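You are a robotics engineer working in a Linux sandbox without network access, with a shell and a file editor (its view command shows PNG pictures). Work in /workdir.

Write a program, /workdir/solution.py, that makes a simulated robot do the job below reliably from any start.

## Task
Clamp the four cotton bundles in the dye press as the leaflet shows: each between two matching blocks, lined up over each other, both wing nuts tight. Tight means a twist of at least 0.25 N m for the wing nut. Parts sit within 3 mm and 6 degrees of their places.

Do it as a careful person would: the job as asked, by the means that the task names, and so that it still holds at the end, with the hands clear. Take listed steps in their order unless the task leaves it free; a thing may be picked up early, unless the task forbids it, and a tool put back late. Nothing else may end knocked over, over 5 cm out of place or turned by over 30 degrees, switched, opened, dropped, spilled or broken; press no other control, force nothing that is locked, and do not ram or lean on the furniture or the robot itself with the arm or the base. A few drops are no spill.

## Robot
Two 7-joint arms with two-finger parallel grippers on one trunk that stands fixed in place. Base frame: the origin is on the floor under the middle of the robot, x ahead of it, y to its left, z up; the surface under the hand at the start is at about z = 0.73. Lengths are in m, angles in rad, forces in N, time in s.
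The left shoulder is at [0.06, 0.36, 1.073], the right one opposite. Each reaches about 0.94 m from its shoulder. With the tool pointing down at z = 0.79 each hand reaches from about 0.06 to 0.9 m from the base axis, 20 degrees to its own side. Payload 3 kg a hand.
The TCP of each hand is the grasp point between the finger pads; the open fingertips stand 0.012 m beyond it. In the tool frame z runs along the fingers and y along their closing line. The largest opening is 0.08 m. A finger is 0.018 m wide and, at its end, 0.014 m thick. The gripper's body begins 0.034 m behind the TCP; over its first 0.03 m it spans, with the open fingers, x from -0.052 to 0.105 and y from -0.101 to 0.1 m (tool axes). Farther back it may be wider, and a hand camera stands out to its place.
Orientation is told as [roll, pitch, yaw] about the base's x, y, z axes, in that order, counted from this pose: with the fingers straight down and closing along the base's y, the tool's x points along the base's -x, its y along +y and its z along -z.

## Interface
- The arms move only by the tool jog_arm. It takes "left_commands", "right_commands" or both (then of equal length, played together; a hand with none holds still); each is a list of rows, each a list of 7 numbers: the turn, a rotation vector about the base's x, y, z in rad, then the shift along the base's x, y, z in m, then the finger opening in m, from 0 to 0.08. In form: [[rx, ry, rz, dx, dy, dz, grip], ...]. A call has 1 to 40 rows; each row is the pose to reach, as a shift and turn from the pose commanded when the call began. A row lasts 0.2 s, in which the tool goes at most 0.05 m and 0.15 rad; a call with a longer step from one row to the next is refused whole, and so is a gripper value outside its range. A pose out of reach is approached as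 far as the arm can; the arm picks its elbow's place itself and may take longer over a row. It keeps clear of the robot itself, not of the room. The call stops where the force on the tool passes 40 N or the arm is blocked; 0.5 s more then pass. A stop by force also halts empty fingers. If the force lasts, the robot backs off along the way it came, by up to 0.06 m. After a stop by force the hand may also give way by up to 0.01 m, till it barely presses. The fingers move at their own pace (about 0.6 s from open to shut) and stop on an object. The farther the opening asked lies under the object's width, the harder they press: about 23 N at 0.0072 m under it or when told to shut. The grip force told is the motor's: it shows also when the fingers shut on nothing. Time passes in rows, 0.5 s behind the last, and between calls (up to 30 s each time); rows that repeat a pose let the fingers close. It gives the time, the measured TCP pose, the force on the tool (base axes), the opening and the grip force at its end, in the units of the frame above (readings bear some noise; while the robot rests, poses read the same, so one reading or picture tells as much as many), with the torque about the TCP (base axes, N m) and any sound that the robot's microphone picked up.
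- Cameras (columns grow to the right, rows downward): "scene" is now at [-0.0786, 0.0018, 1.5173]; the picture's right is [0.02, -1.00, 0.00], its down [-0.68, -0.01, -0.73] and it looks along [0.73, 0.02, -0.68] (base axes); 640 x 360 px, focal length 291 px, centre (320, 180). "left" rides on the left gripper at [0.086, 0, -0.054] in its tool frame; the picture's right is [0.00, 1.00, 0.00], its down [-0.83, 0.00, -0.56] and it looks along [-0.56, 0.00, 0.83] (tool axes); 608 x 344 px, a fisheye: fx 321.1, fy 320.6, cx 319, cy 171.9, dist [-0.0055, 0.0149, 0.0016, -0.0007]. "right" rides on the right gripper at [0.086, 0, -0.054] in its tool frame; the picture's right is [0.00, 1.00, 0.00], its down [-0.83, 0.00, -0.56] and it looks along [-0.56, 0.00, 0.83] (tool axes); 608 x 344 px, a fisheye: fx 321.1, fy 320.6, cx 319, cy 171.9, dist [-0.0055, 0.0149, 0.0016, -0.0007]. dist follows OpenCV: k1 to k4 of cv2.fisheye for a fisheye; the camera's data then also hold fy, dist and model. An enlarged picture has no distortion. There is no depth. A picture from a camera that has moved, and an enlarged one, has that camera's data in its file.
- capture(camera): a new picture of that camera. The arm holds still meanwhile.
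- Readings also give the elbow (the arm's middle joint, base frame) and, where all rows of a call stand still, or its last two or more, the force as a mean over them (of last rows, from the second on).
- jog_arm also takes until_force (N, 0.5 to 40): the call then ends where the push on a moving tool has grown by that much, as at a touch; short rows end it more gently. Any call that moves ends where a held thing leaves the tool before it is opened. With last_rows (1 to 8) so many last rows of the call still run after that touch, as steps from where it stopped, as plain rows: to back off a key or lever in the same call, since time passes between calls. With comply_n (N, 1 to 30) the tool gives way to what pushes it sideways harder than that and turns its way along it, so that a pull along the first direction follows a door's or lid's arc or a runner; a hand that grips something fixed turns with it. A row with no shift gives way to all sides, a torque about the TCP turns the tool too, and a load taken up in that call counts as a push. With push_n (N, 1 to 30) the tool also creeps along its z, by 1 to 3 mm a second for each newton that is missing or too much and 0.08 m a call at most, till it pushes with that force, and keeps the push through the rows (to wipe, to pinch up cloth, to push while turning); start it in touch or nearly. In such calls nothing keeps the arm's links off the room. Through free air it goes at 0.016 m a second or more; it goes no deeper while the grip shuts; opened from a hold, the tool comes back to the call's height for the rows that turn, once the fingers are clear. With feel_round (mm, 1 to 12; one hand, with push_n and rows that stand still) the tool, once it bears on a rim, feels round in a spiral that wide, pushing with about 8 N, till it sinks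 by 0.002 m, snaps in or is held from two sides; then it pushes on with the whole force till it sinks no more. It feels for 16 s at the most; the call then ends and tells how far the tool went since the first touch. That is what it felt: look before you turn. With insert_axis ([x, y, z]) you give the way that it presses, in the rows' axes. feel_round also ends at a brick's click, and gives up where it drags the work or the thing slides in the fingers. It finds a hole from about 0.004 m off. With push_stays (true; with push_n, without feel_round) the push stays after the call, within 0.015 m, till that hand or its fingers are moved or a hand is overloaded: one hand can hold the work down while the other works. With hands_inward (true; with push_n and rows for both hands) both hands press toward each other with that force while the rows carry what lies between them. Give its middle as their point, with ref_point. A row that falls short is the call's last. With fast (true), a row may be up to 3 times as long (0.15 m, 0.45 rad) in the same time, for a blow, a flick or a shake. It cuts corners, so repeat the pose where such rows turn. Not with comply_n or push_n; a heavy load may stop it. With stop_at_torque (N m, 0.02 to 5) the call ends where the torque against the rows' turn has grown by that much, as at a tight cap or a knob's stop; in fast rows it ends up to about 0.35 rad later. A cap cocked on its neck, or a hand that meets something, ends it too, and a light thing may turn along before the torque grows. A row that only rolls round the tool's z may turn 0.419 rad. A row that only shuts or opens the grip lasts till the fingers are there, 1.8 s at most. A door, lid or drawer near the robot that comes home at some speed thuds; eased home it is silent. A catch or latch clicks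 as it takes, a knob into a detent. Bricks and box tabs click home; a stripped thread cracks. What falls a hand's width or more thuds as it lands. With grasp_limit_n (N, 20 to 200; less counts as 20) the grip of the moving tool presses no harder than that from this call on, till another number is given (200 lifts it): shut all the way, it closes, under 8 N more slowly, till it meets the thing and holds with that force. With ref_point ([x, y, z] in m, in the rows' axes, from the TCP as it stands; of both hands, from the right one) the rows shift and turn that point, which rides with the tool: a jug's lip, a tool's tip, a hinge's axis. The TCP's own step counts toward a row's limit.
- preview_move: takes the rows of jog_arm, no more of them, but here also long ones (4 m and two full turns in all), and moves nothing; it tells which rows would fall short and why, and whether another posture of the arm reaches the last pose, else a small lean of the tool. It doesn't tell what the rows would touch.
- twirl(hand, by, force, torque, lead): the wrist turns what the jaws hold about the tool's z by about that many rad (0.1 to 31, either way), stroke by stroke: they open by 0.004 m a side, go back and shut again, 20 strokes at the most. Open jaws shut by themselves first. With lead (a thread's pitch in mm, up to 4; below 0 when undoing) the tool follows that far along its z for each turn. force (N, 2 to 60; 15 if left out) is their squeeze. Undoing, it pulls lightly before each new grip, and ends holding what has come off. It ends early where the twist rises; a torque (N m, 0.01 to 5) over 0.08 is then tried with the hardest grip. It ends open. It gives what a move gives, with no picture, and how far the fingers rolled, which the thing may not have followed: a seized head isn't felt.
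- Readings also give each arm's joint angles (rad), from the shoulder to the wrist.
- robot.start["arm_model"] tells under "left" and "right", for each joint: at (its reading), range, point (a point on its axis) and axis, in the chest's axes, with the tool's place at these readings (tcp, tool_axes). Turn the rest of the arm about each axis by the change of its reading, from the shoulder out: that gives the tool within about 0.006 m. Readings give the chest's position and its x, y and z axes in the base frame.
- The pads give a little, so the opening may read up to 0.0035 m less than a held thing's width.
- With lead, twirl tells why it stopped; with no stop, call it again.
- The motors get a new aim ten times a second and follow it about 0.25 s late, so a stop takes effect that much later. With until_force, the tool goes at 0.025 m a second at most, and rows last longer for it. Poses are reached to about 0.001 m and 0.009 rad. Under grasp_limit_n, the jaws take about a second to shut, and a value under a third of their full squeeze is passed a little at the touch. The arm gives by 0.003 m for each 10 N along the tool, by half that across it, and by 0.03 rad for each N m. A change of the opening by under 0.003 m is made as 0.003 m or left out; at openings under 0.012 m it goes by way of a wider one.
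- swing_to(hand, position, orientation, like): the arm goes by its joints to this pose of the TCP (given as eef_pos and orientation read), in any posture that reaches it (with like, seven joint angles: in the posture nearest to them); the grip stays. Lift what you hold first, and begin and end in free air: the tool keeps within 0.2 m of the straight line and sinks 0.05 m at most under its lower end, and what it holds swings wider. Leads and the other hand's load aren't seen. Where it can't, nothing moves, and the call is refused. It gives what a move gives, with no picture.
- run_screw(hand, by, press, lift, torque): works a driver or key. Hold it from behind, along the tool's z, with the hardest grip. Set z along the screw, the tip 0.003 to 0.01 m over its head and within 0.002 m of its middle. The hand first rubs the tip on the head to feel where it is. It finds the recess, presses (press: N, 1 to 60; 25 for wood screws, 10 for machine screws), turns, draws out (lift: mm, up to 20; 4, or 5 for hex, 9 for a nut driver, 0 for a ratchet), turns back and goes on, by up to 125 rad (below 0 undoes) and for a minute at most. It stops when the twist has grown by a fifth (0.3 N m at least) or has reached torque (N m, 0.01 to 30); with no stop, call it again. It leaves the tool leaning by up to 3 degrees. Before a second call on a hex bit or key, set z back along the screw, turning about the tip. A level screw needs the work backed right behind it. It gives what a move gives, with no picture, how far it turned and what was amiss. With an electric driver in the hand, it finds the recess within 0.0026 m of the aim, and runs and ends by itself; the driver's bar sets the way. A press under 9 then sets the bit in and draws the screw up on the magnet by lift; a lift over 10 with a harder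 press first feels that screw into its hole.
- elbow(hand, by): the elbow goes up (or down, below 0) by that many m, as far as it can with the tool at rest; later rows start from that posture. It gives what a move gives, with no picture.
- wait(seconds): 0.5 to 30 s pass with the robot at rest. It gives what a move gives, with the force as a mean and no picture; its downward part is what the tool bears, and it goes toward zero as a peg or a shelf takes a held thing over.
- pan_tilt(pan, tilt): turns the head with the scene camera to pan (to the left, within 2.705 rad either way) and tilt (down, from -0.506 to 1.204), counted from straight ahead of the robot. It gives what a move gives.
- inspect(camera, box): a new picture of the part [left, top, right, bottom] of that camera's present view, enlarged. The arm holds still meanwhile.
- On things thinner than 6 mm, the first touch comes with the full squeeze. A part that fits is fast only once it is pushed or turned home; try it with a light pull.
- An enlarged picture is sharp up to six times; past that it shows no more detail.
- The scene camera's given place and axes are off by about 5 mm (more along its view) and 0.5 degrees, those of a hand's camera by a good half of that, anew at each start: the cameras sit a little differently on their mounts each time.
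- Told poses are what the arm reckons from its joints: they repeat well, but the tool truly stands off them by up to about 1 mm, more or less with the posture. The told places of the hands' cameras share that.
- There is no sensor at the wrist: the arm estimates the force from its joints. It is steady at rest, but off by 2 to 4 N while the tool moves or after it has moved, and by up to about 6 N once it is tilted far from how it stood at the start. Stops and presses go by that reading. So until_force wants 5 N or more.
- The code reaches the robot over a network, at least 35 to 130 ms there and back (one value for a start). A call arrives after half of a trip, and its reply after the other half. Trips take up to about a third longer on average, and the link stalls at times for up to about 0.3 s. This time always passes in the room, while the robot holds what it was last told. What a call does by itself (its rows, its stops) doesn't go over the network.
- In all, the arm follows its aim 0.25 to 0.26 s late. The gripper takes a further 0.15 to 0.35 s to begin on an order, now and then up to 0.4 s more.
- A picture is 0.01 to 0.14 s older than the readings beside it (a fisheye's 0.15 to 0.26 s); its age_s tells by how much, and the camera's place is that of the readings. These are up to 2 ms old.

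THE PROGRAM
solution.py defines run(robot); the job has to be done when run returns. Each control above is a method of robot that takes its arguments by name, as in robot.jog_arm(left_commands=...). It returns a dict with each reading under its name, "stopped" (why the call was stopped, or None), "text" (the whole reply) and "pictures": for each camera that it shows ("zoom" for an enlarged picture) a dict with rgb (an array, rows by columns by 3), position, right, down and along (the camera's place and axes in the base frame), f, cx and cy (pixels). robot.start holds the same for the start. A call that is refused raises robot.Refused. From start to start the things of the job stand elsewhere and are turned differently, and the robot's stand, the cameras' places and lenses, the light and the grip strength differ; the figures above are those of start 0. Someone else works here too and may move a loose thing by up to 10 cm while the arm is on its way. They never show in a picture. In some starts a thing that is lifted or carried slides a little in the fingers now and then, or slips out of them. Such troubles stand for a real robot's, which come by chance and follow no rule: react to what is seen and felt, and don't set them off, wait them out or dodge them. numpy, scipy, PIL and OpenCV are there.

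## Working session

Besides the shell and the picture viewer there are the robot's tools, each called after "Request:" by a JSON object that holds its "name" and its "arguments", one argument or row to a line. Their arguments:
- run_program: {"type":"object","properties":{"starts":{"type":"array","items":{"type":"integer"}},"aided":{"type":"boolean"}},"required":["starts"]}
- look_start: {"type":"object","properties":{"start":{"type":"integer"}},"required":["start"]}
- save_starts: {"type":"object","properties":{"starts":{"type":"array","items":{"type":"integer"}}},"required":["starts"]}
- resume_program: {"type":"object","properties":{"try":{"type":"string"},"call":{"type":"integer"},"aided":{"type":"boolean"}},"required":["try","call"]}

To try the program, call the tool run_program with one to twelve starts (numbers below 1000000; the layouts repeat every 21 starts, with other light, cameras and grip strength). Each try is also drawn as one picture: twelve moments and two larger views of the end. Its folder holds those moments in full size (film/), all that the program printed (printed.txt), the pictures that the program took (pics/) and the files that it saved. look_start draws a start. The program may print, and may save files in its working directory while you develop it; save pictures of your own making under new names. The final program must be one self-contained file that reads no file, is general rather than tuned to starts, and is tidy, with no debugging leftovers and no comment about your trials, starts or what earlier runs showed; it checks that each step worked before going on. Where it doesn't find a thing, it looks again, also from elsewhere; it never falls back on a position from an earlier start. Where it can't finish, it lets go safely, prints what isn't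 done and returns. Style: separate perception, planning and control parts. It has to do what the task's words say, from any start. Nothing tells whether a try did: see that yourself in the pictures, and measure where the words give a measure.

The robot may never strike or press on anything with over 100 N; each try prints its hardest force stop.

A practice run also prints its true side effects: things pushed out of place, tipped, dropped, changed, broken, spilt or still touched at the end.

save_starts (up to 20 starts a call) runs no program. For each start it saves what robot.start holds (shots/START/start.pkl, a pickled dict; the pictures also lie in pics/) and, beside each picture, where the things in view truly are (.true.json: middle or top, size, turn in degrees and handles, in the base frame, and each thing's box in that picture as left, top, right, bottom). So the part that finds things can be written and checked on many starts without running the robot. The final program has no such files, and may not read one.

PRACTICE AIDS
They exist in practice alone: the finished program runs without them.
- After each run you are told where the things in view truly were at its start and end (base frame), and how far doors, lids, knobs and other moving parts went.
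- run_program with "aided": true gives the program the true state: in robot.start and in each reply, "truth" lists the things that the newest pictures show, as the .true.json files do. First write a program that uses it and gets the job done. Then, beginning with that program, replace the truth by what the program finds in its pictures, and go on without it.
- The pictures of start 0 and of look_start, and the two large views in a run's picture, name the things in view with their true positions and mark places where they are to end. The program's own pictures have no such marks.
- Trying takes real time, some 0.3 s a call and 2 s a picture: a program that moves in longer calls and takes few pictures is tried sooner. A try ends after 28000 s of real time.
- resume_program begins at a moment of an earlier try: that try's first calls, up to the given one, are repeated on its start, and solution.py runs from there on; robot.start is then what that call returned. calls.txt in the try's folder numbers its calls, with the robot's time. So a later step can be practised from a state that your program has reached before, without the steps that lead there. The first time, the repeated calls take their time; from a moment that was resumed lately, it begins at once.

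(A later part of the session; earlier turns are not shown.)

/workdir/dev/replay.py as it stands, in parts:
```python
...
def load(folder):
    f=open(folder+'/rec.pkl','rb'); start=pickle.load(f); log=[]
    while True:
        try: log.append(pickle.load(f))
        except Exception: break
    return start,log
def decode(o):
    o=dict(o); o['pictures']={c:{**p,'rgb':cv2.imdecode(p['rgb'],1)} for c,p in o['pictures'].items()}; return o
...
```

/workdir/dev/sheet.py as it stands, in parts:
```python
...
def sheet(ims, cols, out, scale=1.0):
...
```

```bash
cd /workdir; for s in 126 127 130 131 133 136; do echo == $s; grep -E -A1 "forced sweep|swept|TROUBLE" runs/072_start$s/log.txt | grep -E "forced|SWEEP|swept|TROUBLE" | cut -c1-150; done
```

```text
== 126
76 TROUBLE the wing nut isn't where it was expected 
179 forced sweep gap 0.09 [731.6 -223.0 748.5]
179 ACTION SWEEP cotton bundle right (0.701 -0.174 0.754 y-58 t21)->(0.725 -0.212 0.754 y-58 t21)
184 TROUBLE the cotton bundle isn't where it was expected 
194 forced sweep gap 0.08 [609.9 -89.6 749.9]
194 ACTION SWEEP wing nut left (0.620 -0.048 0.752 y-103 t0)->(0.609 -0.092 0.752 y-103 t0)
197 TROUBLE the wing nut isn't where it was expected 
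499 forced sweep gap 0.27 [683.7 -398.4 743.0]
499 ACTION SWEEP washer right (0.702 -0.428 0.752 y121 t0)->(0.678 -0.390 0.752 y121 t0)
506 swept [1.3 1.2 0.2] [0.0 0.1 -0.2]
561 forced sweep gap 0.28 [612.7 -403.9 749.9]
561 ACTION SWEEP wing nut right (0.584 -0.413 0.752 y16 t0)->(0.627 -0.400 0.752 y16 t0)
567 TROUBLE the wing nut isn't where it was expected 
== 127
114 forced sweep gap 0.11 [682.1 -185.9 748.5]
114 ACTION SWEEP cotton bundle right (0.667 -0.133 0.752 y-74 t0)->(0.679 -0.176 0.752 y-74 t0)
121 swept [-0.4 3.3 2.0] [0.4 0.5 0.2]
127 forced sweep gap 0.10 [577.4 -41.2 746.7]
127 ACTION SWEEP wing nut left (0.568 -0.008 0.752 y-74 t0)->(0.580 -0.052 0.752 y-74 t0)
132 swept [0.4 1.8 1.0] [-0.4 0.2 -0.5]
365 TROUBLE the cotton bundle isn't where it was expected 
449 TROUBLE what the clamp bar is to lie on has been moved 
530 forced sweep gap 48.7 [629.2 -88.1 743.0]
530 ACTION SWEEP washer right (0.664 -0.092 0.755 y-89 t33)->(0.604 -0.092 0.755 y-89 t33)
537 swept [-0.2 0.7 -1.2] [0.1 0.3 0.2]
610 forced sweep gap 0.11 [569.3 -60.9 746.8]
610 ACTION SWEEP wing nut left (0.598 -0.032 0.754 y-134 t21)->(0.566 -0.064 0.754 y-134 t21)
617 TROUBLE the wing nut isn't where it was expected 
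== 130
167 forced sweep gap 0.12 [696.3 -280.3 748.5]
167 ACTION SWEEP cotton bundle right (0.645 -0.313 0.752 y31 t0)->(0.683 -0.289 0.752 y31 t0)
174 swept [-2.0 -2.3 1.7] [0.0 -0.0 0.8]
180 forced sweep gap 0.30 [693.0 -463.9 749.9]
180 ACTION SWEEP wing nut right (0.664 -0.482 0.752 y31 t0)->(0.702 -0.458 0.752 y31 t0)
183 TROUBLE the wing nut isn't where it was expected 
== 131
79 forced sweep gap 0.11 [634.2 -282.2 748.5]
79 ACTION SWEEP cotton bundle right (0.688 -0.268 0.752 y-164 t0)->(0.644 -0.280 0.752 y-164 t0)
84 swept [-0.6 0.5 0.7] [0.7 0.2 0.8]
91 forced sweep gap 0.09 [537.9 -159.6 746.8]
91 ACTION SWEEP wing nut left (0.576 -0.149 0.752 y15 t0)->(0.532 -0.161 0.752 y15 t0)
96 swept [0.7 0.3 0.0] [0.0 0.1 0.1]
393 forced sweep gap 0.16 [465.2 111.2 743.0]
393 ACTION SWEEP washer left (0.440 0.136 0.752 y-44 t0)->(0.472 0.104 0.752 y-44 t0)
400 swept [1.4 -0.9 1.0] [-0.1 -0.1 -0.1]
474 forced sweep gap 0.12 [509.2 -160.6 746.8]
474 ACTION SWEEP wing nut left (0.471 -0.139 0.752 y-29 t0)->(0.510 -0.161 0.752 y-29 t0)
480 TROUBLE the wing nut isn't where it was expected 
== 133
163 forced sweep gap 0.11 [743.5 -243.6 748.5]
163 ACTION SWEEP cotton bundle right (0.702 -0.203 0.754 y-44 t21)->(0.734 -0.234 0.754 y-44 t21)
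168 TROUBLE the cotton bundle isn't where it was expected 
178 forced sweep gap 0.07 [624.9 -140.6 746.9]
178 ACTION SWEEP wing nut left (0.631 -0.106 0.754 y-14 t21)->(0.616 -0.164 0.754 y-14 t21)
184 swept [0.2 -0.1 2.5] [-0.2 0.1 -0.3]
193 TROUBLE the hexagon block isn't where it was expected 
497 forced sweep gap 0.29 [695.2 -421.2 743.0]
497 ACTION SWEEP washer right (0.726 -0.438 0.752 y150 t0)->(0.686 -0.416 0.752 y150 t0)
504 swept [-0.5 -0.2 0.2] [0.3 -0.5 -0.1]
559 forced sweep gap 0.10 [613.3 -189.2 746.9]
559 ACTION SWEEP wing nut left (0.594 -0.157 0.752 y-59 t0)->(0.617 -0.196 0.752 y-59 t0)
567 swept [-0.7 1.0 2.0] [0.2 0.7 0.6]
== 136
126 forced sweep gap 0.16 [745.6 -322.9 748.5]
126 ACTION SWEEP cotton bundle right (0.796 -0.291 0.752 y-147 t0)->(0.758 -0.315 0.752 y-147 t0)
132 swept [-1.1 2.3 -0.1] [0.5 0.2 -0.0]
139 forced sweep gap 0.07 [637.4 -111.9 749.9]
139 ACTION SWEEP wing nut left (0.671 -0.090 0.754 y-147 t21)->(0.633 -0.114 0.754 y-147 t21)
143 TROUBLE the wing nut isn't where it was expected 
207 TROUBLE what the cotton bundle is to lie on has been moved 
558 forced sweep gap 0.10 [601.7 132.7 743.0]
558 ACTION SWEEP washer left (0.603 0.098 0.752 y92 t0)->(0.601 0.143 0.752 y92 t0)
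565 swept [-1.3 1.9 -2.2] [0.1 -0.0 0.1]
621 forced sweep gap 0.07 [644.7 -198.5 749.9]
621 ACTION SWEEP wing nut left (0.672 -0.205 0.754 y167 t21)->(0.628 -0.195 0.754 y167 t21)
627 TROUBLE the wing nut isn't where it was expected 
```

```bash
cd /workdir && awk '/MOUNT 4 /,/MOUNT 12 /' runs/072_start136/log.txt | cut -c1-170 | head -150
```

```text
257 ACTION MOUNT 4 triangle block right g1 (0.654 0.166 0.739 y150 t0)->(0.748 -0.071 0.793 y92 t0)
260 seen 1.00/83 [0.4 0.3 -0.0] [-0.0 0.0 -0.8]
263 width -0.9
265 seen 0.98/55 [0.1 -0.5 -0.0] [0.0 0.0 0.0]
265 seen 0.96/57 [0.4 -0.3 -0.3] [-0.6 -0.3 -0.3]
269 held 1.00/57 [-0.0 -0.3 -0.3] [0.1 0.1 -0.4]
269 press 0.96/114 [-0.8 -0.1 -0.3] [0.0 -0.0 0.0]
269 top 0.99/105 [-0.1 0.5 0.0] [0.3 -0.0 0.1]
271 lowered 0.3 [-1.2 -0.2 2.0]
275 top 1.00/60 [-0.5 0.3 0.1] [-0.2 0.4 -0.3]
275 ACTION MOVE round block left g0 (0.654 0.088 0.739 y0 t0)->(0.643 0.082 0.739 y0 t0)
280 seen 0.98/62 [0.5 0.4 -0.0] [0.0 0.0 -0.0]
283 width -1.4
285 seen 1.00/36 [0.2 -0.1 -0.0] [0.0 0.0 -0.0]
285 seen 1.00/37 [0.3 0.0 -0.3] [0.1 0.5 -0.0]
289 held 1.00/38 [0.3 0.1 -0.3] [-0.2 -0.4 0.0]
295 seen 1.00/62 [0.2 0.1 -0.0] [0.0 0.0 0.0]
295 ACTION MOUNT 5 hexagon block left g0 (0.744 0.323 0.739 y54 t0)->(0.743 0.013 0.793 y92 t0)
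298 seen 1.00/86 [0.4 0.0 0.0] [-0.0 -0.0 0.4]
301 width -1.0
303 seen 0.91/64 [0.2 0.2 0.0] [-0.0 -0.0 -0.2]
303 seen 1.00/63 [-0.4 -0.9 0.8] [-1.0 0.6 0.2]
307 held 1.00/63 [0.1 0.1 0.1] [-0.3 -0.1 -0.5]
307 press 1.00/110 [0.8 -0.3 0.0] [-0.0 -0.0 -0.0]
307 top 0.99/100 [0.5 -0.5 0.1] [-0.2 -0.2 -0.2]
309 lowered 0.0 [-1.5 0.9 1.2]
313 top 1.00/62 [0.8 -0.5 0.1] [0.4 -0.0 0.3]
313 ACTION DRAG middle board left (0.852 0.320 0.764 y-146 t25)->(0.823 0.328 0.764 y-146 t25)
317 seen 0.98/365 [0.0 0.1 -0.0] [0.0 -0.0 -0.0]
319 pressing [-3.3 -0.9 3.2] [0.2 -0.0 2.8]
320 dragged [0.3 0.0 3.8] [0.7 -0.8 2.5]
326 scene middle board 1.00/418 [828.7 225.4 739.0] [0.0 -0.0 -83.4]
326 ACTION MOUNT 6 middle board left g0 (0.829 0.225 0.739 y-83 t0)->(0.746 -0.029 0.807 y92 t0)
329 press 0.98/216 [0.2 -0.2 0.2] [-0.0 -0.0 -0.0]
333 seen 1.00/259 [-0.4 -0.9 -0.0] [0.0 0.0 -0.0]
336 width -0.2
338 seen 1.00/184 [0.2 0.0 -0.0] [-0.0 -0.0 -0.0]
338 seen 1.00/184 [0.0 -0.1 -0.1] [-0.1 -0.0 -0.0]
343 held 1.00/184 [0.0 0.0 -0.0] [0.0 -0.1 0.0]
344 press 0.96/393 [-0.8 0.2 0.1] [-0.0 -0.0 -0.0]
344 seen 0.99/304 [0.6 -0.2 0.0] [-0.0 0.0 0.1]
344 top 1.00/50 [1.3 -0.5 0.0] [0.1 -0.2 0.0]
348 held 1.00/184 [0.0 0.0 -0.0] [0.1 -0.1 0.0]
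349 lowered 0.3 [-1.9 0.2 0.9]
353 top 0.97/243 [0.5 0.4 -0.1] [0.1 -0.2 0.2]
353 ACTION MOUNT 7 round block right g1 (0.643 0.082 0.739 y14 t0)->(0.748 -0.071 0.814 y47 t0)
358 seen 0.97/62 [-0.5 -0.2 -0.0] [-0.0 0.0 0.0]
361 width -1.4
363 seen 1.00/40 [0.0 -0.1 -0.0] [-0.0 0.0 0.0]
363 seen 1.00/40 [0.5 0.2 -0.2] [-0.7 0.9 0.0]
367 held 1.00/41 [0.4 0.6 -0.5] [0.6 0.3 -0.0]
367 press 0.77/244 [-0.4 0.2 0.1] [0.0 -0.0 -0.0]
367 top 0.98/284 [0.7 -0.0 0.0] [0.0 0.2 0.3]
370 held 1.00/40 [-0.0 0.2 -0.2] [0.5 -0.2 -0.0]
370 press 0.98/83 [1.1 0.1 -0.4] [-0.0 0.0 0.1]
372 lowered 1.0 [-1.2 -1.4 2.7]
376 ACTION MOUNT 8 square block left g1 (0.653 0.322 0.739 y75 t0)->(0.744 0.013 0.814 y92 t0)
381 seen 1.00/90 [0.8 0.2 -0.0] [-0.0 0.0 -0.1]
384 width -1.0
386 seen 1.00/61 [0.5 0.1 -0.0] [-0.0 0.0 -0.2]
386 seen 1.00/62 [-0.1 -0.3 0.2] [-0.7 0.4 0.3]
390 held 1.00/62 [0.0 0.3 -0.2] [0.2 -0.2 -0.1]
390 press 0.99/110 [0.2 0.1 -0.2] [-0.0 0.0 -0.0]
393 held 1.00/62 [0.0 0.3 -0.3] [0.3 -0.2 -0.1]
393 press 0.94/85 [0.9 0.2 0.2] [0.0 -0.0 -0.0]
395 lowered 0.3 [-0.9 1.1 1.9]
399 top 0.98/65 [0.7 0.4 0.1] [0.1 -0.0 0.2]
399 ACTION MOUNT 9 cotton bundle right g0 (0.650 -0.323 0.739 y-5 t0)->(0.747 -0.071 0.828 y-87 t0)
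404 seen 1.00/129 [-0.5 0.1 -0.0] [0.0 -0.0 -0.1]
407 width -0.6
409 seen 1.00/106 [0.6 -0.8 -0.0] [-0.0 0.0 -0.2]
409 seen 0.98/105 [1.0 0.0 -0.8] [0.1 -0.8 0.4]
413 held 0.97/105 [0.1 0.1 0.0] [-0.2 0.1 0.2]
413 press 1.00/92 [-0.8 -0.0 0.2] [0.0 -0.0 0.0]
415 lowered 0.2 [-0.9 0.7 0.2]
419 top 0.99/129 [-0.3 -0.0 -0.1] [-0.1 -0.1 -0.0]
419 ACTION MOUNT 10 cotton bundle right g0 (0.722 -0.342 0.739 y100 t0)->(0.743 0.013 0.828 y92 t0)
423 seen 0.99/129 [0.2 -0.1 0.0] [-0.0 0.0 -0.1]
426 width -0.6
428 seen 1.00/106 [0.7 0.5 0.0] [0.0 -0.0 -0.0]
428 seen 1.00/105 [0.0 -0.1 0.1] [-0.0 -0.1 -0.1]
432 held 1.00/105 [-0.0 -0.3 -0.0] [0.1 0.3 0.2]
432 press 1.00/58 [0.9 0.0 -0.1] [-0.0 0.0 0.0]
434 lowered 0.2 [0.2 -0.5 1.3]
438 top 0.98/129 [0.4 0.2 0.1] [0.3 -0.1 -0.0]
438 ACTION MOVE round block left g0 (0.744 0.166 0.739 y-90 t0)->(0.643 0.082 0.739 y-15 t0)
443 seen 1.00/62 [-0.1 0.5 -0.0] [0.0 0.0 -0.0]
446 width -1.4
448 seen 1.00/37 [0.5 -0.5 -0.0] [0.0 0.0 -0.0]
448 seen 1.00/38 [-0.1 -0.6 -0.3] [0.8 0.2 -0.0]
452 held 1.00/38 [0.3 -0.1 -0.2] [-0.0 -0.5 -0.0]
458 seen 1.00/62 [0.9 -0.3 -0.0] [0.0 0.0 -0.0]
458 ACTION MOUNT 11 round block right g0 (0.644 0.082 0.739 y-15 t0)->(0.748 -0.071 0.847 y-27 t0)
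463 seen 1.00/62 [-0.1 -0.2 -0.0] [0.0 0.0 -0.0]
466 width -1.4
468 seen 1.00/37 [0.4 -0.4 -0.0] [0.0 0.0 -0.0]
468 seen 1.00/38 [0.3 -0.0 -0.2] [0.3 0.3 -0.0]
472 held 0.97/37 [0.2 -0.1 -0.2] [-0.3 0.1 0.0]
472 press 0.95/226 [-0.6 0.2 0.1] [-0.0 -0.0 -0.0]
472 top 0.98/103 [-1.1 0.3 0.1] [0.4 -0.1 0.1]
472 top 0.96/128 [0.5 -0.6 0.1] [0.1 -0.6 -0.4]
474 lowered -0.0 [-1.4 0.2 1.7]
478 top 0.95/128 [0.3 -0.3 0.1] [0.0 -0.7 -0.6]
478 ACTION MOUNT 12 square block left g0 (0.744 0.244 0.739 y45 t0)->(0.743 0.013 0.847 y92 t0)
```

```bash
cd /workdir && grep -n "^def \|^class " src/20_perception.py && sed -n '/^def check_tops/,/^def shows_all/p' src/20_perception.py && cat dev/replay.py
```

```text
5:def camera_pose(picture):
10:def sample(image, pixels):
15:class View:
97:class Fit:
112:def adjust(scene, spread, reaches, start=0.0):
150:def search(view, shape, guesses, span, hiders=(), axes=EYE[:2, :3]):
182:def freedom(frame):
187:def refine(view, shape, start, reach, spread=RESTING, hiders=()):
197:def locate(view, shape, guesses, span, spread=RESTING, hiders=(), axes=EYE[:2, :3], tries=2):
208:def tints(rgb):
214:def find_mat(view):
234:def greenness(view, mat):
241:def resting_poses(kind, spot, bench):
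260:def attitudes(kind, axis=0.0):
273:def propped(kind):
282:class Blob:
290:class Clutter:
357:def likely_kinds(blob):
367:def is_found(kind, fit):
371:def is_evident(kind, fit):
377:def fit_blob(view, blob, kind, bench):
400:def find_stray(view, kind, bench):
415:def find_again(view, part, hiders=(), span=0.012, spreads=None, yaws=(0,)):
428:def follow_load(view, load):
444:def follow_press(view, bench, landmark=(BASE.shape, EYE), hiders=()):
459:def find_press(view, bench):
473:def find_nut(view, seat, hiders=()):
481:def check_tops(view, bench, slack, others=()):
501:def shows_all_bundles(view, bench):
514:class Sight(NamedTuple):
527:def at_depths(view, frames, depths):
531:def sight_of(camera, view, shape, guess):
539:class Eyes:
def check_tops(view, bench, slack, others=()):
    """Take the uppermost parts off the stack that the view shows to be gone or out of place."""
    for step in bench.tops:
        part, hiders = bench.placed(step), [bench.without(step).press_body, *bench.stray_bodies, *others]
        if step.kind is NUT or len(view.outline(*part.body, hiders)[0]) < 0.25 * len(step.kind.shape.points):
            continue
        fit = refine(view, *part.body, 0.002, ASKEW, hiders)
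        if fit.support < 0.8:
            farther = locate(view, step.kind.shape, swivelled(part.pose, np.arange(-3, 4) * 0.1), 0.012, ASKEW, hiders)
            fit = farther if farther.support > fit.support + 0.1 else fit
        miss = inv(part.pose) @ fit.pose
        limit = slack + (0.005 if step.kind in ON_RODS else 0.0022)  # the rods leave no room for a small miss
        log("top", fit, part.pose)
        if is_found(step.kind, fit) and (norm(miss[:3, 3]) > limit or norm(turn_of(miss)) > 0.07 + 20 * slack):
            bench.stack.remove(step)
            bench.loose.append(Part(step.kind, levelled(fit.pose) if tilt_of(fit.pose) < 0.04 else fit.pose))
        elif fit.support < 0.35:
            bench.stack.remove(step)


def shows_all_bundles(view, bench):
"""offline replay of a recorded run: R=Replay('runs/009_start4'); S.main(R)"""
import sys, pickle, cv2, numpy as np
sys.path.insert(0,'/workdir'); sys.path.insert(0,'/workdir/dev')
import solution as S
from sheet import sheet
class End(BaseException): pass
import functools
@functools.lru_cache(1)
def load(folder):
    f=open(folder+'/rec.pkl','rb'); start=pickle.load(f); log=[]
    while True:
        try: log.append(pickle.load(f))
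        except Exception: break
    return start,log
def decode(o):
    o=dict(o); o['pictures']={c:{**p,'rgb':cv2.imdecode(p['rgb'],1)} for c,p in o['pictures'].items()}; return o
class Replay:
    class Refused(Exception): pass
    def __init__(s,folder,stop=None,strict=False):
        s.start,s.log=load(folder); s.n=0; s.stop=stop; s.strict=strict; s.truth=s.start.get('truth')
    def __getattr__(s,name):
        def f(**kw):
            if s.n>=len(s.log) or s.n==s.stop: raise End('end of log')
            n,k,o=s.log[s.n]
            if n!=name or k.get('camera')!=kw.get('camera'): raise End(f'diverged at {s.n+1}: {name} vs {n}')
            if 'box' in k and np.abs(np.array(k['box'])-kw['box']).max()>12: print('box differs at',s.n+1,k['box'],kw['box'])
            s.n+=1
            if isinstance(o,str): raise s.Refused(o)
            if o.get('truth'): s.truth=o['truth']
            return decode(o)
        return f
def draw(view,bodies,hiders=(),scale=1,colour=(255,0,255),img=None,label=None):
    if img is None:
        img=np.ascontiguousarray(np.clip(view.rgb,0,255).astype(np.uint8)[:,:,::-1])
        if scale!=1: img=cv2.resize(img,None,fx=scale,fy=scale,interpolation=cv2.INTER_CUBIC)
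    for shape,T in bodies:
        _,px,_=view.outline(shape,T,hiders)
        for u in px: cv2.circle(img,tuple(np.round(((u+.5)*scale-.5)*16).astype(int).tolist()),12,colour,-1,cv2.LINE_AA,4)
    if label: cv2.putText(img,label,(4,16),0,0.55,(0,255,255),1,cv2.LINE_AA)
    return img
CALLS=[]
def spy():
    """record every locate() call: (view, shape, guesses, fit, hiders)"""
    orig,oref,depth=S.locate,S.refine,[0]
    def note(e):
        CALLS.append(e)
        if getattr(S,'job',None): MARKS.setdefault(S.job.link.robot.n,[]).append(e)
    def locate(view,shape,guesses,span,*a,**k):
        depth[0]+=1; fit=orig(view,shape,guesses,span,*a,**k); depth[0]-=1
        note((view,shape,guesses,fit,k.get('hiders',a[1] if len(a)>1 else ()))); return fit
    def refine(view,shape,start,reach,*a,**k):
        fit=oref(view,shape,start,reach,*a,**k)
        if not depth[0]: note((view,shape,[start],fit,k.get('hiders',a[1] if len(a)>1 else ())))
        return fit
    S.locate=locate; S.refine=refine
def lenient():
    """replay with changed code: the aim follows the recorded tool pose"""
    of=S.Arm.follow
    def follow(s,poses,**k):
        r=of(s,poses,**k); s.aim=s.tool
        return None if r and 'fell short of its aim' in r else r
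    S.Arm.follow=follow
def state(folder,n):
    R=Replay(folder); job=S.restore(R,f'{folder}/state_{n}.pkl'); S.job=job; R.n=n
    for _,_,o in R.log[:n]:
        if not isinstance(o,str): job.link.readings.update(o)
    return job
np.set_printoptions(precision=4,suppress=True,linewidth=200)
MARKS={}
def rerun(folder,stop=None,quiet=False):
    """replay a run with the present code; MARKS[n] lists the locate calls made after call n"""
    lenient(); spy(); S.save=lambda j:None; R=Replay(folder,stop)
    if quiet: S.log=lambda *a:None
    try: S.main(R)
    except BaseException as e: print('END',repr(e),R.n)
    return R
def show(ns,cols=3,scale=0.7):
    ims=[]
    for n in ns:
        im=None
        for (v,sh,g,f,h),c in zip(MARKS[n],((255,0,255),(0,255,255),(255,255,0),(0,0,255))): im=draw(v,[(sh,f.pose)],h,img=im,colour=c,label=str(n))
        ims.append(im)
    sheet(ims,cols,'/tmp/s.png',scale)
```

```bash
cd /workdir && cat > /tmp/a.py <<'EOF'
import sys; sys.path.insert(0,'dev')
from replay import *
st,log=load('runs/072_start136')
ims=[]
for n in (275,307,313,326,329,343,344,353):
    name,kw,o=log[n-1]
    o=decode(o)
    k='zoom' if 'zoom' in o['pictures'] else list(o['pictures'])[0]
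    im=np.ascontiguousarray(o['pictures'][k]['rgb'][:,:,::-1]); cv2.putText(im,f'{n} {name} {kw.get("camera")}',(4,16),0,0.55,(0,255,255),1)
    ims.append(im)
sheet(ims,4,'/tmp/s.png',0.7)
EOF
python3 /tmp/a.py; sed -n 415,480p src/20_perception.py; sed -n 501,512p src/20_perception.py; sed -n '/^class Bench/,$p' src/10_parts.py
```

```text
def find_again(view, part, hiders=(), span=0.012, spreads=None, yaws=(0,)):
    """The pose of a part that should be about where it was."""
    guesses = swivelled(part.pose, yaws)
    if part.kind is NUT:
        guesses = [unrolled(guess) @ pose(yaw=roll) for guess in guesses for roll in NUT_ROLLS]
    for spread in spreads or (freedom(part.pose), UNSURE):
        fit = locate(view, part.kind.shape, guesses, span, spread, hiders, tries=3)
        log("seen", fit, part.pose)
        if is_found(part.kind, fit):
            return fit.pose
    raise Trouble(f"the {part.kind.name} isn't where it was expected")


def follow_load(view, load):
    """Bring a load's pose up to date; gives whether it has shifted in the fingers."""
    shape, before = load.kind.shape, view.tool @ load.seeming
    fit = locate(view, shape, [before], 0.006, UNSURE, axes=view.tool[:3, 1:3].T)
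    log("held", fit, before)
    if not is_found(load.kind, fit):
        raise Trouble(f"the {load.kind.name} has slipped in the fingers")
    shown, pixels, normals = view.outline(shape, before, ())
    points = apply(fit.pose, shape.points[shown])
    if np.std(((view.project(points) - pixels) * normals).sum(1)) * view.pixel_size(points) < 0.00045:
        return False
    load.pose, load.seeming = inv(view.tool) @ fit.pose @ inv(load.seeming) @ load.pose, inv(view.tool) @ fit.pose
    log("SLID")
    return True


def follow_press(view, bench, landmark=(BASE.shape, EYE), hiders=()):
    """The pose of the press, which shouldn't have moved much, from a body that is given in its frame."""
    shape, place = landmark
    stacked = [bench.placed(step).body for step in bench.stack if step.kind.shape is not shape]
    hiders = [*hiders, *stacked, *bench.stray_bodies]
    fit = refine(view, shape, bench.press @ place, 0.002, STEADY, hiders)
    if fit.support < 0.75:
        pushed = locate(view, shape, [bench.press @ place], 0.004, PUSHED, hiders)
        fit = pushed if pushed.support > fit.support + 0.08 else fit
    log("press", fit, bench.press @ place)
    if fit.support < 0.45:  # the two edges of a side that is seen edge-on show as one
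        raise Trouble("the press isn't where it was")
    return fit.pose @ inv(place)


def find_press(view, bench):
    """The pose of the press with all that is in it, where it may have been moved."""
    shape, before = bench.press_body
    for tiles, turns in ((0, 3), (2, 12), (2, 38)):
        shifts = with_z(0.05 * grid(*[np.arange(-tiles, tiles + 1)] * 2), 0)
        frames = swivelled(at_height(before, MAT_Z), np.arange(-turns, turns + 1) * 0.04)
        guesses = [pose(shift) @ frame for frame in frames for shift in shifts]
        fit = locate(view, shape, guesses, 0.025, hiders=bench.stray_bodies, tries=3)
        log("whole press", fit, before)
        if fit.support > 0.6:
            return fit.pose
    raise Trouble("the press can't be made out")


def find_nut(view, seat, hiders=()):
    """The pose of the nut on the rod over that seat; None if there is none."""
    guesses = swivelled(raised(seat, 0.005), np.arange(24) * np.pi / 24)
    fit = locate(view, NUT.shape, guesses, 0.008, ON_THREAD, hiders, np.array([UP, 0.2 * view.pose[:3, 0]]), tries=4)
    log("nut", fit, seat)
    return fit.pose if is_found(NUT, fit) else None


def shows_all_bundles(view, bench):
    """Whether the closed press shows cloth, which is less yellow than the board, at the side of each bundle."""
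    def coolness(step):
        part = bench.placed(step)
        side = np.sign(apply(inv(part.pose), view.eye)[1]) * step.kind.outline[:, 1].max()
        points = grid(np.linspace(-0.02, 0.02, 9), [side], np.linspace(0.3, 0.7, 3) * step.kind.height)
        return np.median(tints(sample(view.rgb, view.project(apply(part.pose, points))[None])) @ (-1, 1, 0))

    wood = next(coolness(step) for step in STEPS if step.kind is BOARD)
    log("cloth", np.array([100 * (coolness(step) - wood) for step in STEPS if step.kind is BUNDLE]))
    return all(coolness(step) > wood + 0.1 for step in STEPS if step.kind is BUNDLE)

class Bench:
    """What is known of the things on the table."""
    mat: np.ndarray = None
    press: np.ndarray = None
    stack: list = field(default_factory=list)  # the steps that are done
    loose: list = field(default_factory=list)
    clamping: list = field(default_factory=list)  # the nuts that have been turned till they resisted
    snags: list = field(default_factory=list)  # tool poses that an arm failed to get to

    @property
    def to_do(self):
        return [step for step in STEPS if step not in self.stack]

    @property
    def missing(self):
        """How many parts of each kind are neither in the press nor known to lie about."""
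        if self.press is None:
            return Counter([BASE])
        return Counter(step.kind for step in self.to_do) - Counter(part.kind for part in self.loose)

    @property
    def tops(self):
        """The steps that are done and that no later one covers."""
        def covers(upper, lower):
            way = (upper.pose - lower.pose)[:3, 3]
            return way[2] > 0 and abs(way[0]) < max(upper.kind.radius, lower.kind.radius)

        return [step for step in self.stack if not any(covers(other, step) for other in self.stack)]

    @property
    def base(self):
        return Part(BASE, self.press)

    @property
    def press_body(self):
        return press_shape(tuple(self.stack)), self.press

    @property
    def stray_bodies(self):
        """The bodies of the loose parts that lie on the press."""
        return [part.body for part in self.loose if part.middle[2] > MAT_Z + BASE_TOP]

    def placed(self, step):
        return Part(step.kind, self.press @ step.pose)

    def add(self, part):
        if part.kind is BASE:
            self.press = part.pose
        elif all(norm(part.middle - other.middle) > 0.015 for other in self.loose + list(map(self.placed, self.stack))):
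            self.loose.append(part)

    def shuns(self, tool):
        """Whether an arm has failed more than once to get to that pose or over it."""
        return sum(norm(at_height(tool, 0) - at_height(snag, 0)) < 0.05 for snag in self.snags) > 1

    def without(self, *parts):
        return replace(self, loose=[part for part in self.loose if part not in parts],
                       stack=[step for step in self.stack if step not in parts])

    def bodies(self):
        return [self.press_body] + [part.body for part in self.loose] if self.press is not None else []

    def surroundings(self):
        return joined([(shape, self.mat) for shape in (TABLE, MAT, BACKDROP)] + self.bodies())


def finger_boxes(opening):
    """Limits along the tool's x, y and z of boxes that enclose the fingers."""
    sections = (((-0.009, 0.009), (0, 0.0148), (-0.006, FINGER_TIP)),
                ((-0.010, 0.010), (0.007, 0.021), (-0.016, -0.006)),
                ((-0.011, 0.011), (0.007, 0.027), (-0.036, -0.016)))
    return [(x, side * (opening / 2 + np.array(y)), z) for side in (-1, 1) for x, y, z in sections]


HAND_BOXES = (((-0.023, 0.023), (-0.102, 0.102), (-0.064, -0.034)),   # palm
              ((-0.033, 0.033), (-0.104, 0.104), (-0.105, -0.064)),   # gripper body
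              ((-0.054, -0.023), (-0.040, 0.040), (-0.105, -0.034)),  # bracket
              ((0.068, 0.105), (-0.020, 0.020), (-0.100, -0.034)),    # camera
              ((0.020, 0.080), (-0.012, 0.012), (-0.110, -0.062)),    # camera arm
              ((-0.048, 0.090), (-0.050, 0.050), (-0.165, -0.105)),   # flange
              ((-0.060, 0.130), (-0.130, 0.130), (-0.270, -0.165)))   # wrist
HAND_POINTS = np.concatenate([grid(*(np.linspace(*limits, 7) for limits in box))
                              for box in [*finger_boxes(0), *HAND_BOXES]])


def hand_shape(opening):
    """The parts of the hand that hide things from a camera."""
    shape = Shape(0.001)
    for limits in finger_boxes(opening) + list(HAND_BOXES[:3]):
        shape.box(*limits)
    return shape


def pad_shape(opening):
    """The edges of the finger pads that show in the hand's own camera."""
    shape = Shape(0.001)
    front = [[0.00875, 0.003, 0.0102], [0.00875, 0.0095, 0.0102], [0.00875, 0.0095, -0.00545],
             [0.00875, 0.003, -0.00545]]
    top = [[0.00875, 0.0081, -0.0058], [-0.0076, 0.0079, -0.006], [-0.0076, 0.003, -0.006]]
    for side in (-1, 1):
        for line in (front, top):
            corners = (np.array(line) + [0, opening / 2, 0]) * [1, side, 1]
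            for start, end in zip(corners, corners[1:]):
                shape.edge(start, end, [unit(CAMERA_AT)] * 2)
    return shape
```

View /tmp/s.png

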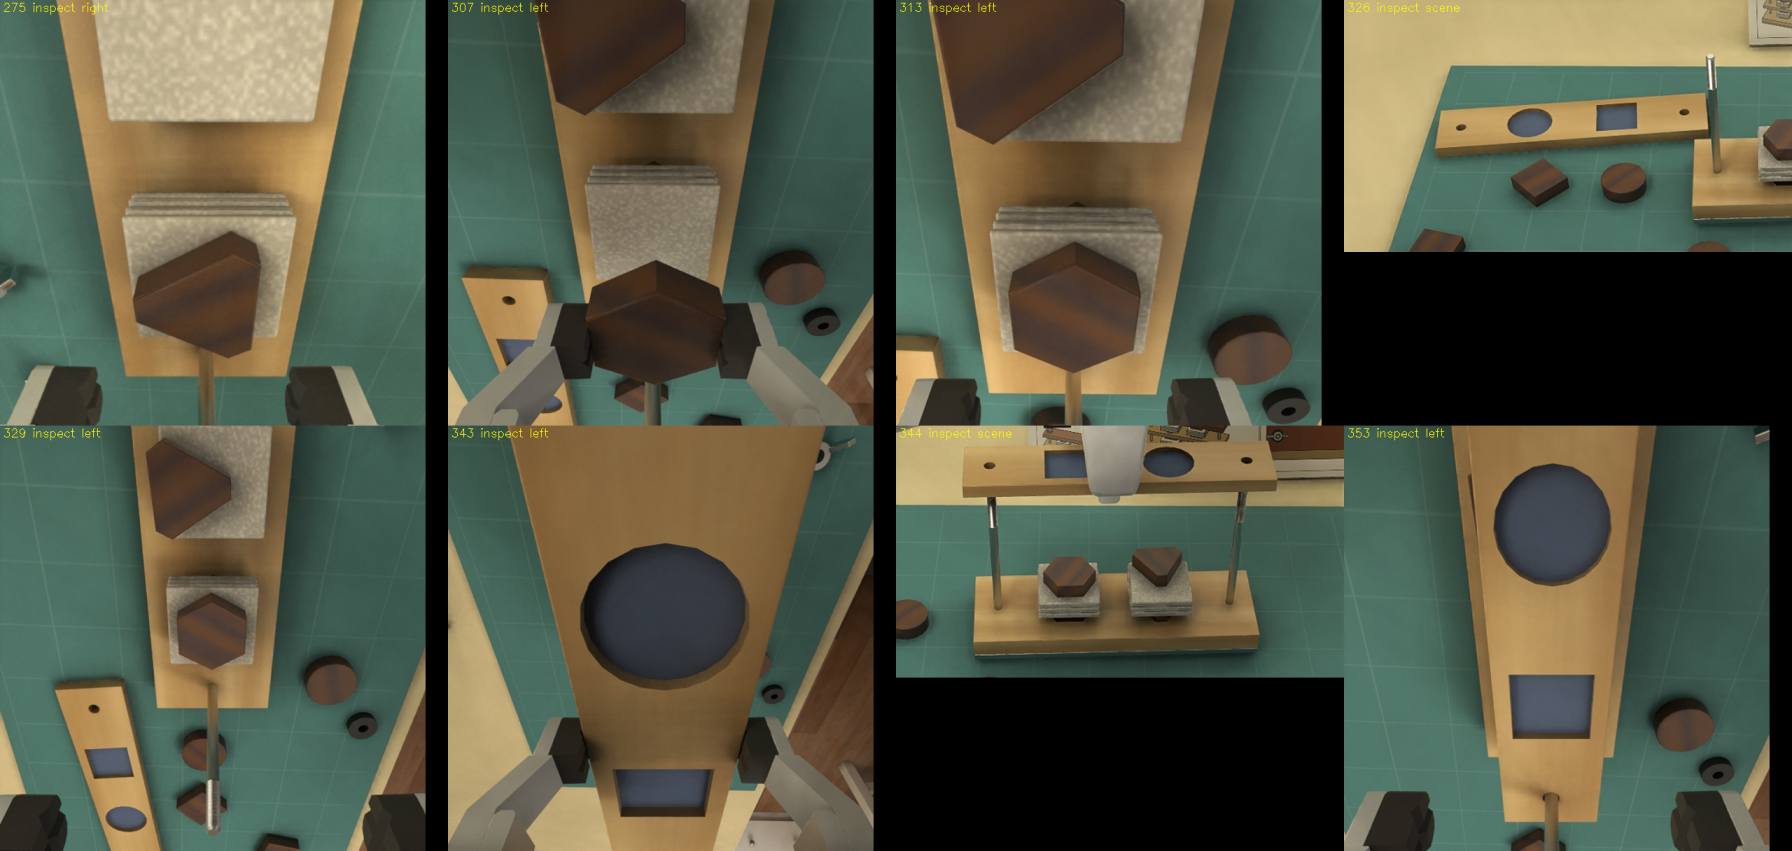

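```bash
cd /workdir && sed -n 15,207p src/20_perception.py && sed -n 365,376p src/20_perception.py && sed -n '/^class Eyes/,$p' src/20_perception.py | head -75
```

```text
class View:
    """A picture without distortion, its camera's pose and the bodies that stand before the lens."""

    def __init__(self, picture, frame, hiders=(), tool=None):
        self.repaint(cv2.GaussianBlur(picture["rgb"].astype(np.float32), (0, 0), 0.8))
        self.size = np.array(self.rgb.shape[1::-1])
        self.focal = picture["f"]
        self.centre = np.array([picture["cx"], picture["cy"]]) - 0.5
        self.pose, self.eye = frame, frame[:3, 3]
        self.hiders, self.tool = list(hiders), tool

    def shift(self, change):
        self.pose = change @ self.pose
        self.eye = self.pose[:3, 3]

    def repaint(self, rgb):
        self.rgb, self._edge_maps, self._blurred = rgb, {}, {1: rgb}

    def project(self, points):
        local = (points - self.eye) @ self.pose[:3, :3]
        return self.centre + self.focal * local[..., :2] / np.maximum(local[..., 2:], 1e-3)

    def shows(self, points):
        pixels = self.project(points)
        return ((pixels > 3) & (pixels < self.size - 4)).all(-1)

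    def along_rays(self, points, z):
        """Where the lines of sight through the points meet the level z."""
        rays = points - self.eye
        return self.eye + rays * (z - self.eye[2]) / np.minimum(rays[..., 2:], -1e-3)

    def on_level(self, pixels, z):
        return self.along_rays(apply(self.pose, with_z((pixels - self.centre) / self.focal, 1)), z)

    def pixel_size(self, points):
        return max(np.median((points - self.eye) @ self.pose[:3, 2]), 0.02) / self.focal

    def outline(self, shape, frame, hiders):
        """The edge samples of a body that show here: their indices, pixels and normals."""
        shown = shape.visible(apply(inv(frame), self.eye))
        points = apply(frame, shape.points[shown])
        clear = self.shows(points)
        for other, place in self.hiders + list(hiders):
            back = inv(place)
            clear[clear] = ~other.hides(apply(back, points[clear]), apply(back, self.eye), 0.001)
        shown, points = shown[clear], points[clear]
        pixels = self.project(points)
        along = unit(self.project(points + 1e-4 * shape.tangents[shown] @ frame[:3, :3].T) - pixels)
        return shown, pixels, along[:, ::-1] * [-1, 1]

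    def edge_maps(self, shrink):
        """How clearly the shrunk picture has an edge at each pixel, for eight directions."""
        if shrink not in self._edge_maps:
            small = cv2.resize(self.rgb, None, fx=1 / shrink, fy=1 / shrink, interpolation=cv2.INTER_AREA)
            across, down = (cv2.Sobel(small, -1, *order, scale=1 / 8) for order in ((1, 0), (0, 1)))
            light = cv2.blur(small.mean(2), (3, 3)) + 25
            slopes = np.array([norm(c * across + s * down, axis=2) / light
                               for c, s in heading(np.arange(8) * np.pi / 8).astype(np.float32)])
            slopes = np.maximum(slopes - np.roll(slopes, 4, 0), 0)
            self._edge_maps[shrink] = np.array([cv2.GaussianBlur(s / (s + 0.08), (0, 0), 0.7) for s in slopes])
        return self._edge_maps[shrink]

    def nearest_edges(self, pixels, normals, reach, coarse):
        """For each pixel the way along its normal to the likeliest edge; nan where there is none."""
        if coarse not in self._blurred:
            self._blurred[coarse] = cv2.GaussianBlur(self.rgb, (0, 0), 0.8 * np.sqrt(coarse ** 2 - 1))
        image, normals, reach = self._blurred[coarse], normals * coarse, max(2.5, reach / coarse)
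        ways = np.arange(-np.ceil(reach) - 1.5, np.ceil(reach) + 1.6, 0.5)
        lines = pixels[:, None] + ways[:, None] * normals[:, None]
        sideways = (normals[:, ::-1] * [1, -1])[:, None]
        colours = sum(sample(image, lines + k * sideways) for k in (-2, -1, 0, 1, 2)) / 5
        slope = norm(colours[:, 4:] - colours[:, :-4], axis=2) / 2
        before, here, after = slope[:, :-2], slope[:, 1:-1], slope[:, 2:]
        contrast = here / (colours[:, 3:-3].mean(2) + 25)
        merit = (contrast / (contrast + 0.08) * np.exp(-1.4 * (ways[3:-3] / reach) ** 2)
                 * ((here > before) & (here >= after) & (contrast > 0.025)))
        best = np.arange(len(pixels)), merit.argmax(1)
        fine = 0.25 * (before - after)[best] / np.minimum((before - 2 * here + after)[best], -1e-9)
        return np.where(merit[best] > 0, coarse * (ways[3:-3][best[1]] + fine), np.nan)


@dataclass
class Fit:
    """A body's pose, how many of its edge samples could show and how many lie on edges."""
    pose: np.ndarray
    shown: int
    met: int

    @property
    def support(self):
        return self.met / max(self.shown, 25)

    @property
    def evidence(self):
        return self.met - 0.55 * self.shown


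def adjust(scene, spread, reaches, start=0.0):
    """Find the numbers for which the edges of a scene lie best on the edges in its pictures.

    scene(numbers) lists (view, shape, pose, hiders); spread tells how far from 0 each number may
    be expected. Edges are sought within each of the reaches in turn. Gives the numbers and the fits.
    """
    spread = np.maximum(spread, 1e-7)
    numbers = np.zeros(len(spread)) + start
    for reach in reaches:
        matches = []
        for view, shape, frame, hiders in scene(numbers):
            shown, pixels, normals = view.outline(shape, frame, hiders)
            points, ways, size = shape.points[shown], np.zeros(0), 1.0
            if len(shown):
                size = view.pixel_size(apply(frame, points))
                ways = view.nearest_edges(pixels, normals, reach / size, max(1, int(shape.fuzz / size)))
            found = ~np.isnan(ways)
            targets = pixels[found] + ways[found, None] * normals[found]
            matches.append((points[found], targets, normals[found] / max(0.6, shape.fuzz / size), len(shown)))

        def misses(values):
            return [((view.project(apply(frame, points)) - targets) * normals).sum(1)
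                    for (view, _, frame, _), (points, targets, normals, _) in zip(scene(values), matches)]

        miss = np.concatenate(misses(numbers))
        slopes = np.stack([np.concatenate(misses(numbers + 1e-6 * axis)) - miss
                           for axis in np.eye(len(numbers))], 1) / 1e-6
        shares = np.concatenate([np.full(len(m[0]), min(1, 80 / max(m[3], 1))) for m in matches])
        change = np.zeros(len(numbers))
        for slack in np.geomspace(max(1.0, reach / 0.0004), 1, 6):
            weights = shares / (1 + ((miss + slopes @ change) / slack) ** 2)
            change = -np.linalg.solve(slopes.T @ (weights[:, None] * slopes) + np.diag(spread ** -2.0),
                                      slopes.T @ (weights * miss) + numbers / spread ** 2)
        numbers = numbers + change
    return numbers, [Fit(sight[2], match[3], int((np.abs(miss) < 2).sum()))
                     for sight, match, miss in zip(scene(numbers), matches, misses(numbers))]


def search(view, shape, guesses, span, hiders=(), axes=EYE[:2, :3]):
    """Slide each guessed pose over the span along two axes; gives them best first."""
    size = view.pixel_size(guesses[0][:3, 3])
    shrink = max(1, round(np.clip(0.0015, span / 13, span / 8) / size))
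    maps = view.edge_maps(shrink)
    count = min(14, int(np.ceil(span / size / shrink)))
    shifts = grid(*[np.linspace(-span, span, 2 * count + 1)] * 2) @ axes
    ranked = []
    for guess in guesses:
        shown, _, normals = view.outline(shape, guess, hiders)
        if len(shown) < 12:
            continue
        some = slice(None, None, 1 + len(shown) // 220)
        directions = np.round(np.arctan2(normals[some, 1], normals[some, 0]) * 8 / np.pi).astype(int) % 8
        pixels = view.project(apply(guess, shape.points[shown[some]]) + shifts[:, None])
        cells = np.clip((pixels + 0.5) / shrink, 0, np.array(maps.shape[:0:-1]) - 1).astype(int)
        scores = maps[directions, cells[..., 1], cells[..., 0]].mean(1)
        ranked.append((scores.max(), pose(shifts[scores.argmax()]) @ guess))
    return [frame for _, frame in sorted(ranked, key=lambda entry: -entry[0])]


# How far a pose may be off its guess: along x, y and z, then about them.
RESTING = (0.005, 0.005, 0, 0, 0, 0.2)
STEADY = (0.0005, 0.0005, 0.0003, 0, 0, 0.001)
PUSHED = (0.001, 0.001, 0.0003, 0, 0, 0.01)
LYING = (0.005, 0.005, 0, 0.1, 0.1, 0.2)
ASKEW = (0.005, 0.005, 0.0001, 0.01, 0.01, 0.2)
UNSURE = (0.005, 0.005, 0.003, 0.1, 0.1, 0.2)
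ON_THREAD = (0.0002, 0.0002, 0.005, 0.02, 0.02, 0.2)
UNCALIBRATED = (0.01, 0.01, 0.005, 0.01, 0.01, 0.05)


def freedom(frame):
    """The spread of the pose of a part that rests like that."""
    return RESTING if tilt_of(frame) < 0.01 else LYING if is_on_side(frame) else UNSURE


def refine(view, shape, start, reach, spread=RESTING, hiders=()):
    """The fit of a body whose edges are all within reach of where the start pose puts them."""
    spin = np.r_[0, 0, 0, start[:3, 2]] * shape.is_round

    def scene(change):
        return [(view, shape, moved(start, change - spin * (spin @ change)), hiders)]

    return adjust(scene, spread, (reach, 0.0015, 0.001, 0.0006))[1][0]


def locate(view, shape, guesses, span, spread=RESTING, hiders=(), axes=EYE[:2, :3], tries=2):
    """The best fit of a body near one of the guessed poses."""
    fits = []
    for start in search(view, shape, guesses, span, hiders, axes)[:tries]:
        fits.append(refine(view, shape, start, np.clip(span / 5, 0.0015, max(0.0024, span / 8)), spread, hiders))
        if fits[-1].support < 0.85:
            fits += [refine(view, shape, nearer, 0.001, spread, hiders)
                     for nearer in search(view, shape, [start], span / 4, hiders, axes)]
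    return max(fits, key=lambda fit: fit.support, default=Fit(guesses[0], 100, 0))




def is_found(kind, fit):
    return fit.support > (0.6 if kind is BUNDLE else 0.68)


def is_evident(kind, fit):
    """Whether a fit is good enough for a part that could have been anywhere."""
    least = {BASE: 0.65, BUNDLE: 0.68, NUT: 0.72, WASHER: 0.8}.get(kind, 0.75)
    return fit.support > least and fit.shown > (70 if kind is NUT else 35)


class Eyes:
    """The three cameras, with what has been learnt about how they sit on their mounts."""

    def __init__(self, link):
        self.link = link
        self.lenses = dict(link.robot.start["pictures"])
        self.mounts = {hand: inv(link.tool(hand)) @ camera_pose(self.lenses[hand]) for hand in HANDS}
        self.corrections = {camera: EYE for camera in self.lenses}
        self.are_calibrated = False

    def box_around(self, camera, points):
        """The part of a camera's picture that holds the points."""
        lens = self.lenses[camera]
        frame = self.link.tool(camera) @ self.mounts[camera] if camera in HANDS else camera_pose(lens)
        local = apply(inv(frame @ self.corrections[camera]), points)
        off_axis = np.arctan2(norm(local[:, :2], axis=1), local[:, 2])
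        spread = off_axis if "dist" in lens else np.tan(np.minimum(off_axis, 1.4))
        pixels = lens["f"] * spread[:, None] * unit(local[:, :2]) + [lens["cx"], lens["cy"]]
        size = np.array(lens["rgb"].shape[1::-1])
        half = np.maximum(np.ptp(pixels, axis=0), size / 7) / 2
        middle = np.clip((pixels.min(0) + pixels.max(0)) / 2, 20 - half, size - 20 + half)
        return [int(v) for v in np.r_[np.maximum(middle - half, 0), np.minimum(middle + half + 1, size)]]

    def view(self, camera, picture):
        if camera not in HANDS:
            return View(picture, camera_pose(picture) @ self.corrections[camera])
        frame = pose(self.link.offsets[camera]) @ camera_pose(picture)
        tool = frame @ inv(self.mounts[camera])
        return View(picture, frame @ self.corrections[camera], [(hand_shape(self.link.width(camera)), tool)], tool)

    def look(self, camera, points):
        """An enlarged view of the points."""
        self.link.come_to_rest()
        reply = self.link.call("inspect", camera=camera, box=self.box_around(camera, np.array(points)))
        return self.view(camera, reply["pictures"]["zoom"])

    def look_at(self, camera, *bodies, margin=0.01):
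        corners = np.concatenate([apply(frame, np.concatenate(shape.corners)) for shape, frame in bodies])
        return self.look(camera, (corners[:, None] + with_z(rectangle(2, 2) * margin, 0)).reshape(-1, 3))

    def look_at_load(self, arm, *bodies):
        return self.look_at(arm.hand, (arm.load.kind.shape, arm.aim @ arm.load.pose), *bodies)

    def sight_press(self, camera, guess):
        return sight_of(camera, self.look_at(camera, (BASE.shape, guess), margin=0.02), BASE.shape, guess)

    def sight_pads(self, hand):
        pads = pad_shape(self.link.width(hand))
        view = self.look(hand, apply(self.link.tool(hand), pads.points * 1.15))
        view.hiders = []
        guesses = at_depths(view, [view.tool], np.arange(-9, 10) * 0.0015)
        return Sight(hand, view, pads, locate(view, pads, guesses, 0.008, (0.004,) * 6, axes=view.pose[:3, :2].T))

    def sight_mat(self):
        """The head turns to other sides if the mat isn't in view."""
        for head in (None, (0, 0.75), (0.5, 0.75), (-0.5, 0.75), (0, 1.1), (0, 0.4)):
            if head:
                self.link.call("pan_tilt", pan=head[0], tilt=head[1])
            self.lenses["scene"] = self.link.call("capture", camera="scene")["pictures"]["scene"]
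            rough = find_mat(self.view("scene", self.lenses["scene"]))
            if rough is None:
                continue
            view = self.look_at("scene", (MAT, rough), margin=0.03)
            view.repaint(greenness(view, rough))
            sight = sight_of("scene", view, MAT, rough)
            if sight.fit.support > 0.6:
                return sight
        raise Trouble("the mat with the parts isn't in view")

    def survey(self, camera, bench):
        """Forget the loose parts that a camera shows to be gone, and add the missing ones that it shows."""
        corners = with_z(grid(*np.c_[Clutter.LOW - [0.02, 0], Clutter.HIGH]), 0)
        clutter = Clutter(self.look(camera, apply(bench.mat, corners)), bench.mat)
        bench.loose = list(filter(clutter.bears_out, bench.loose))
        for body in bench.bodies():
```

```bash
cd /workdir && cat > /tmp/a.py <<'EOF'
import glob,re,collections
# per mount step: number of 'top' lines by call
C=collections.defaultdict(collections.Counter)
for f in sorted(glob.glob('runs/0[67][0-9]_*/log.txt')):
    if int(f[5:8])<69: continue
    cur=None; seq=[]
    def flush():
        if cur is not None:
            g=collections.OrderedDict()
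            for n in seq: g[n]=g.get(n,0)+1
            C[cur][tuple(g.values())]+=1
    for l in open(f):
        p=l.split()
        if len(p)<2: continue
        if p[1]=='ACTION' or p[1]=='TROUBLE':
            flush(); seq=[]; cur=int(p[3]) if p[1]=='ACTION' and p[2]=='MOUNT' else None
        elif p[1]=='top': seq.append(p[0])
for k in sorted(C): print(k,dict(C[k]))
import sys; sys.path.insert(0,'.')
import solution as S
for k in S.KINDS: print(k.name,len(k.shape.points))
EOF
python3 /tmp/a.py
```

```text
0 {(1,): 22, (): 2}
1 {(1, 1): 21, (): 3, (1, 1, 1): 1}
2 {(1, 1): 23}
3 {(1, 2): 15, (1, 1): 7, (1,): 1}
4 {(1, 1): 14, (2, 1): 9, (): 2}
5 {(1, 1): 19, (2, 1): 3}
6 {(2, 1): 20, (): 2, (1, 1): 2, (2,): 1}
7 {(1, 1): 8, (1,): 14}
8 {(1,): 21, (2,): 1, (): 1}
9 {(1,): 22, (): 3}
10 {(1,): 13, (2,): 9, (): 1}
11 {(3, 2): 4, (2, 2): 4, (2, 1): 13, (1, 1): 1}
12 {(1, 1): 23}
13 {(2, 1): 8, (): 2, (1, 1): 14, (1,): 1}
14 {(1, 1): 6, (1,): 14, (): 2}
15 {(1, 1): 5, (1,): 1, (): 15}
16 {(1,): 7, (): 15}
triangle block 180
hexagon block 186
square block 180
round block 432
middle board 556
clamp bar 468
cotton bundle 256
washer 300
wing nut 460
```

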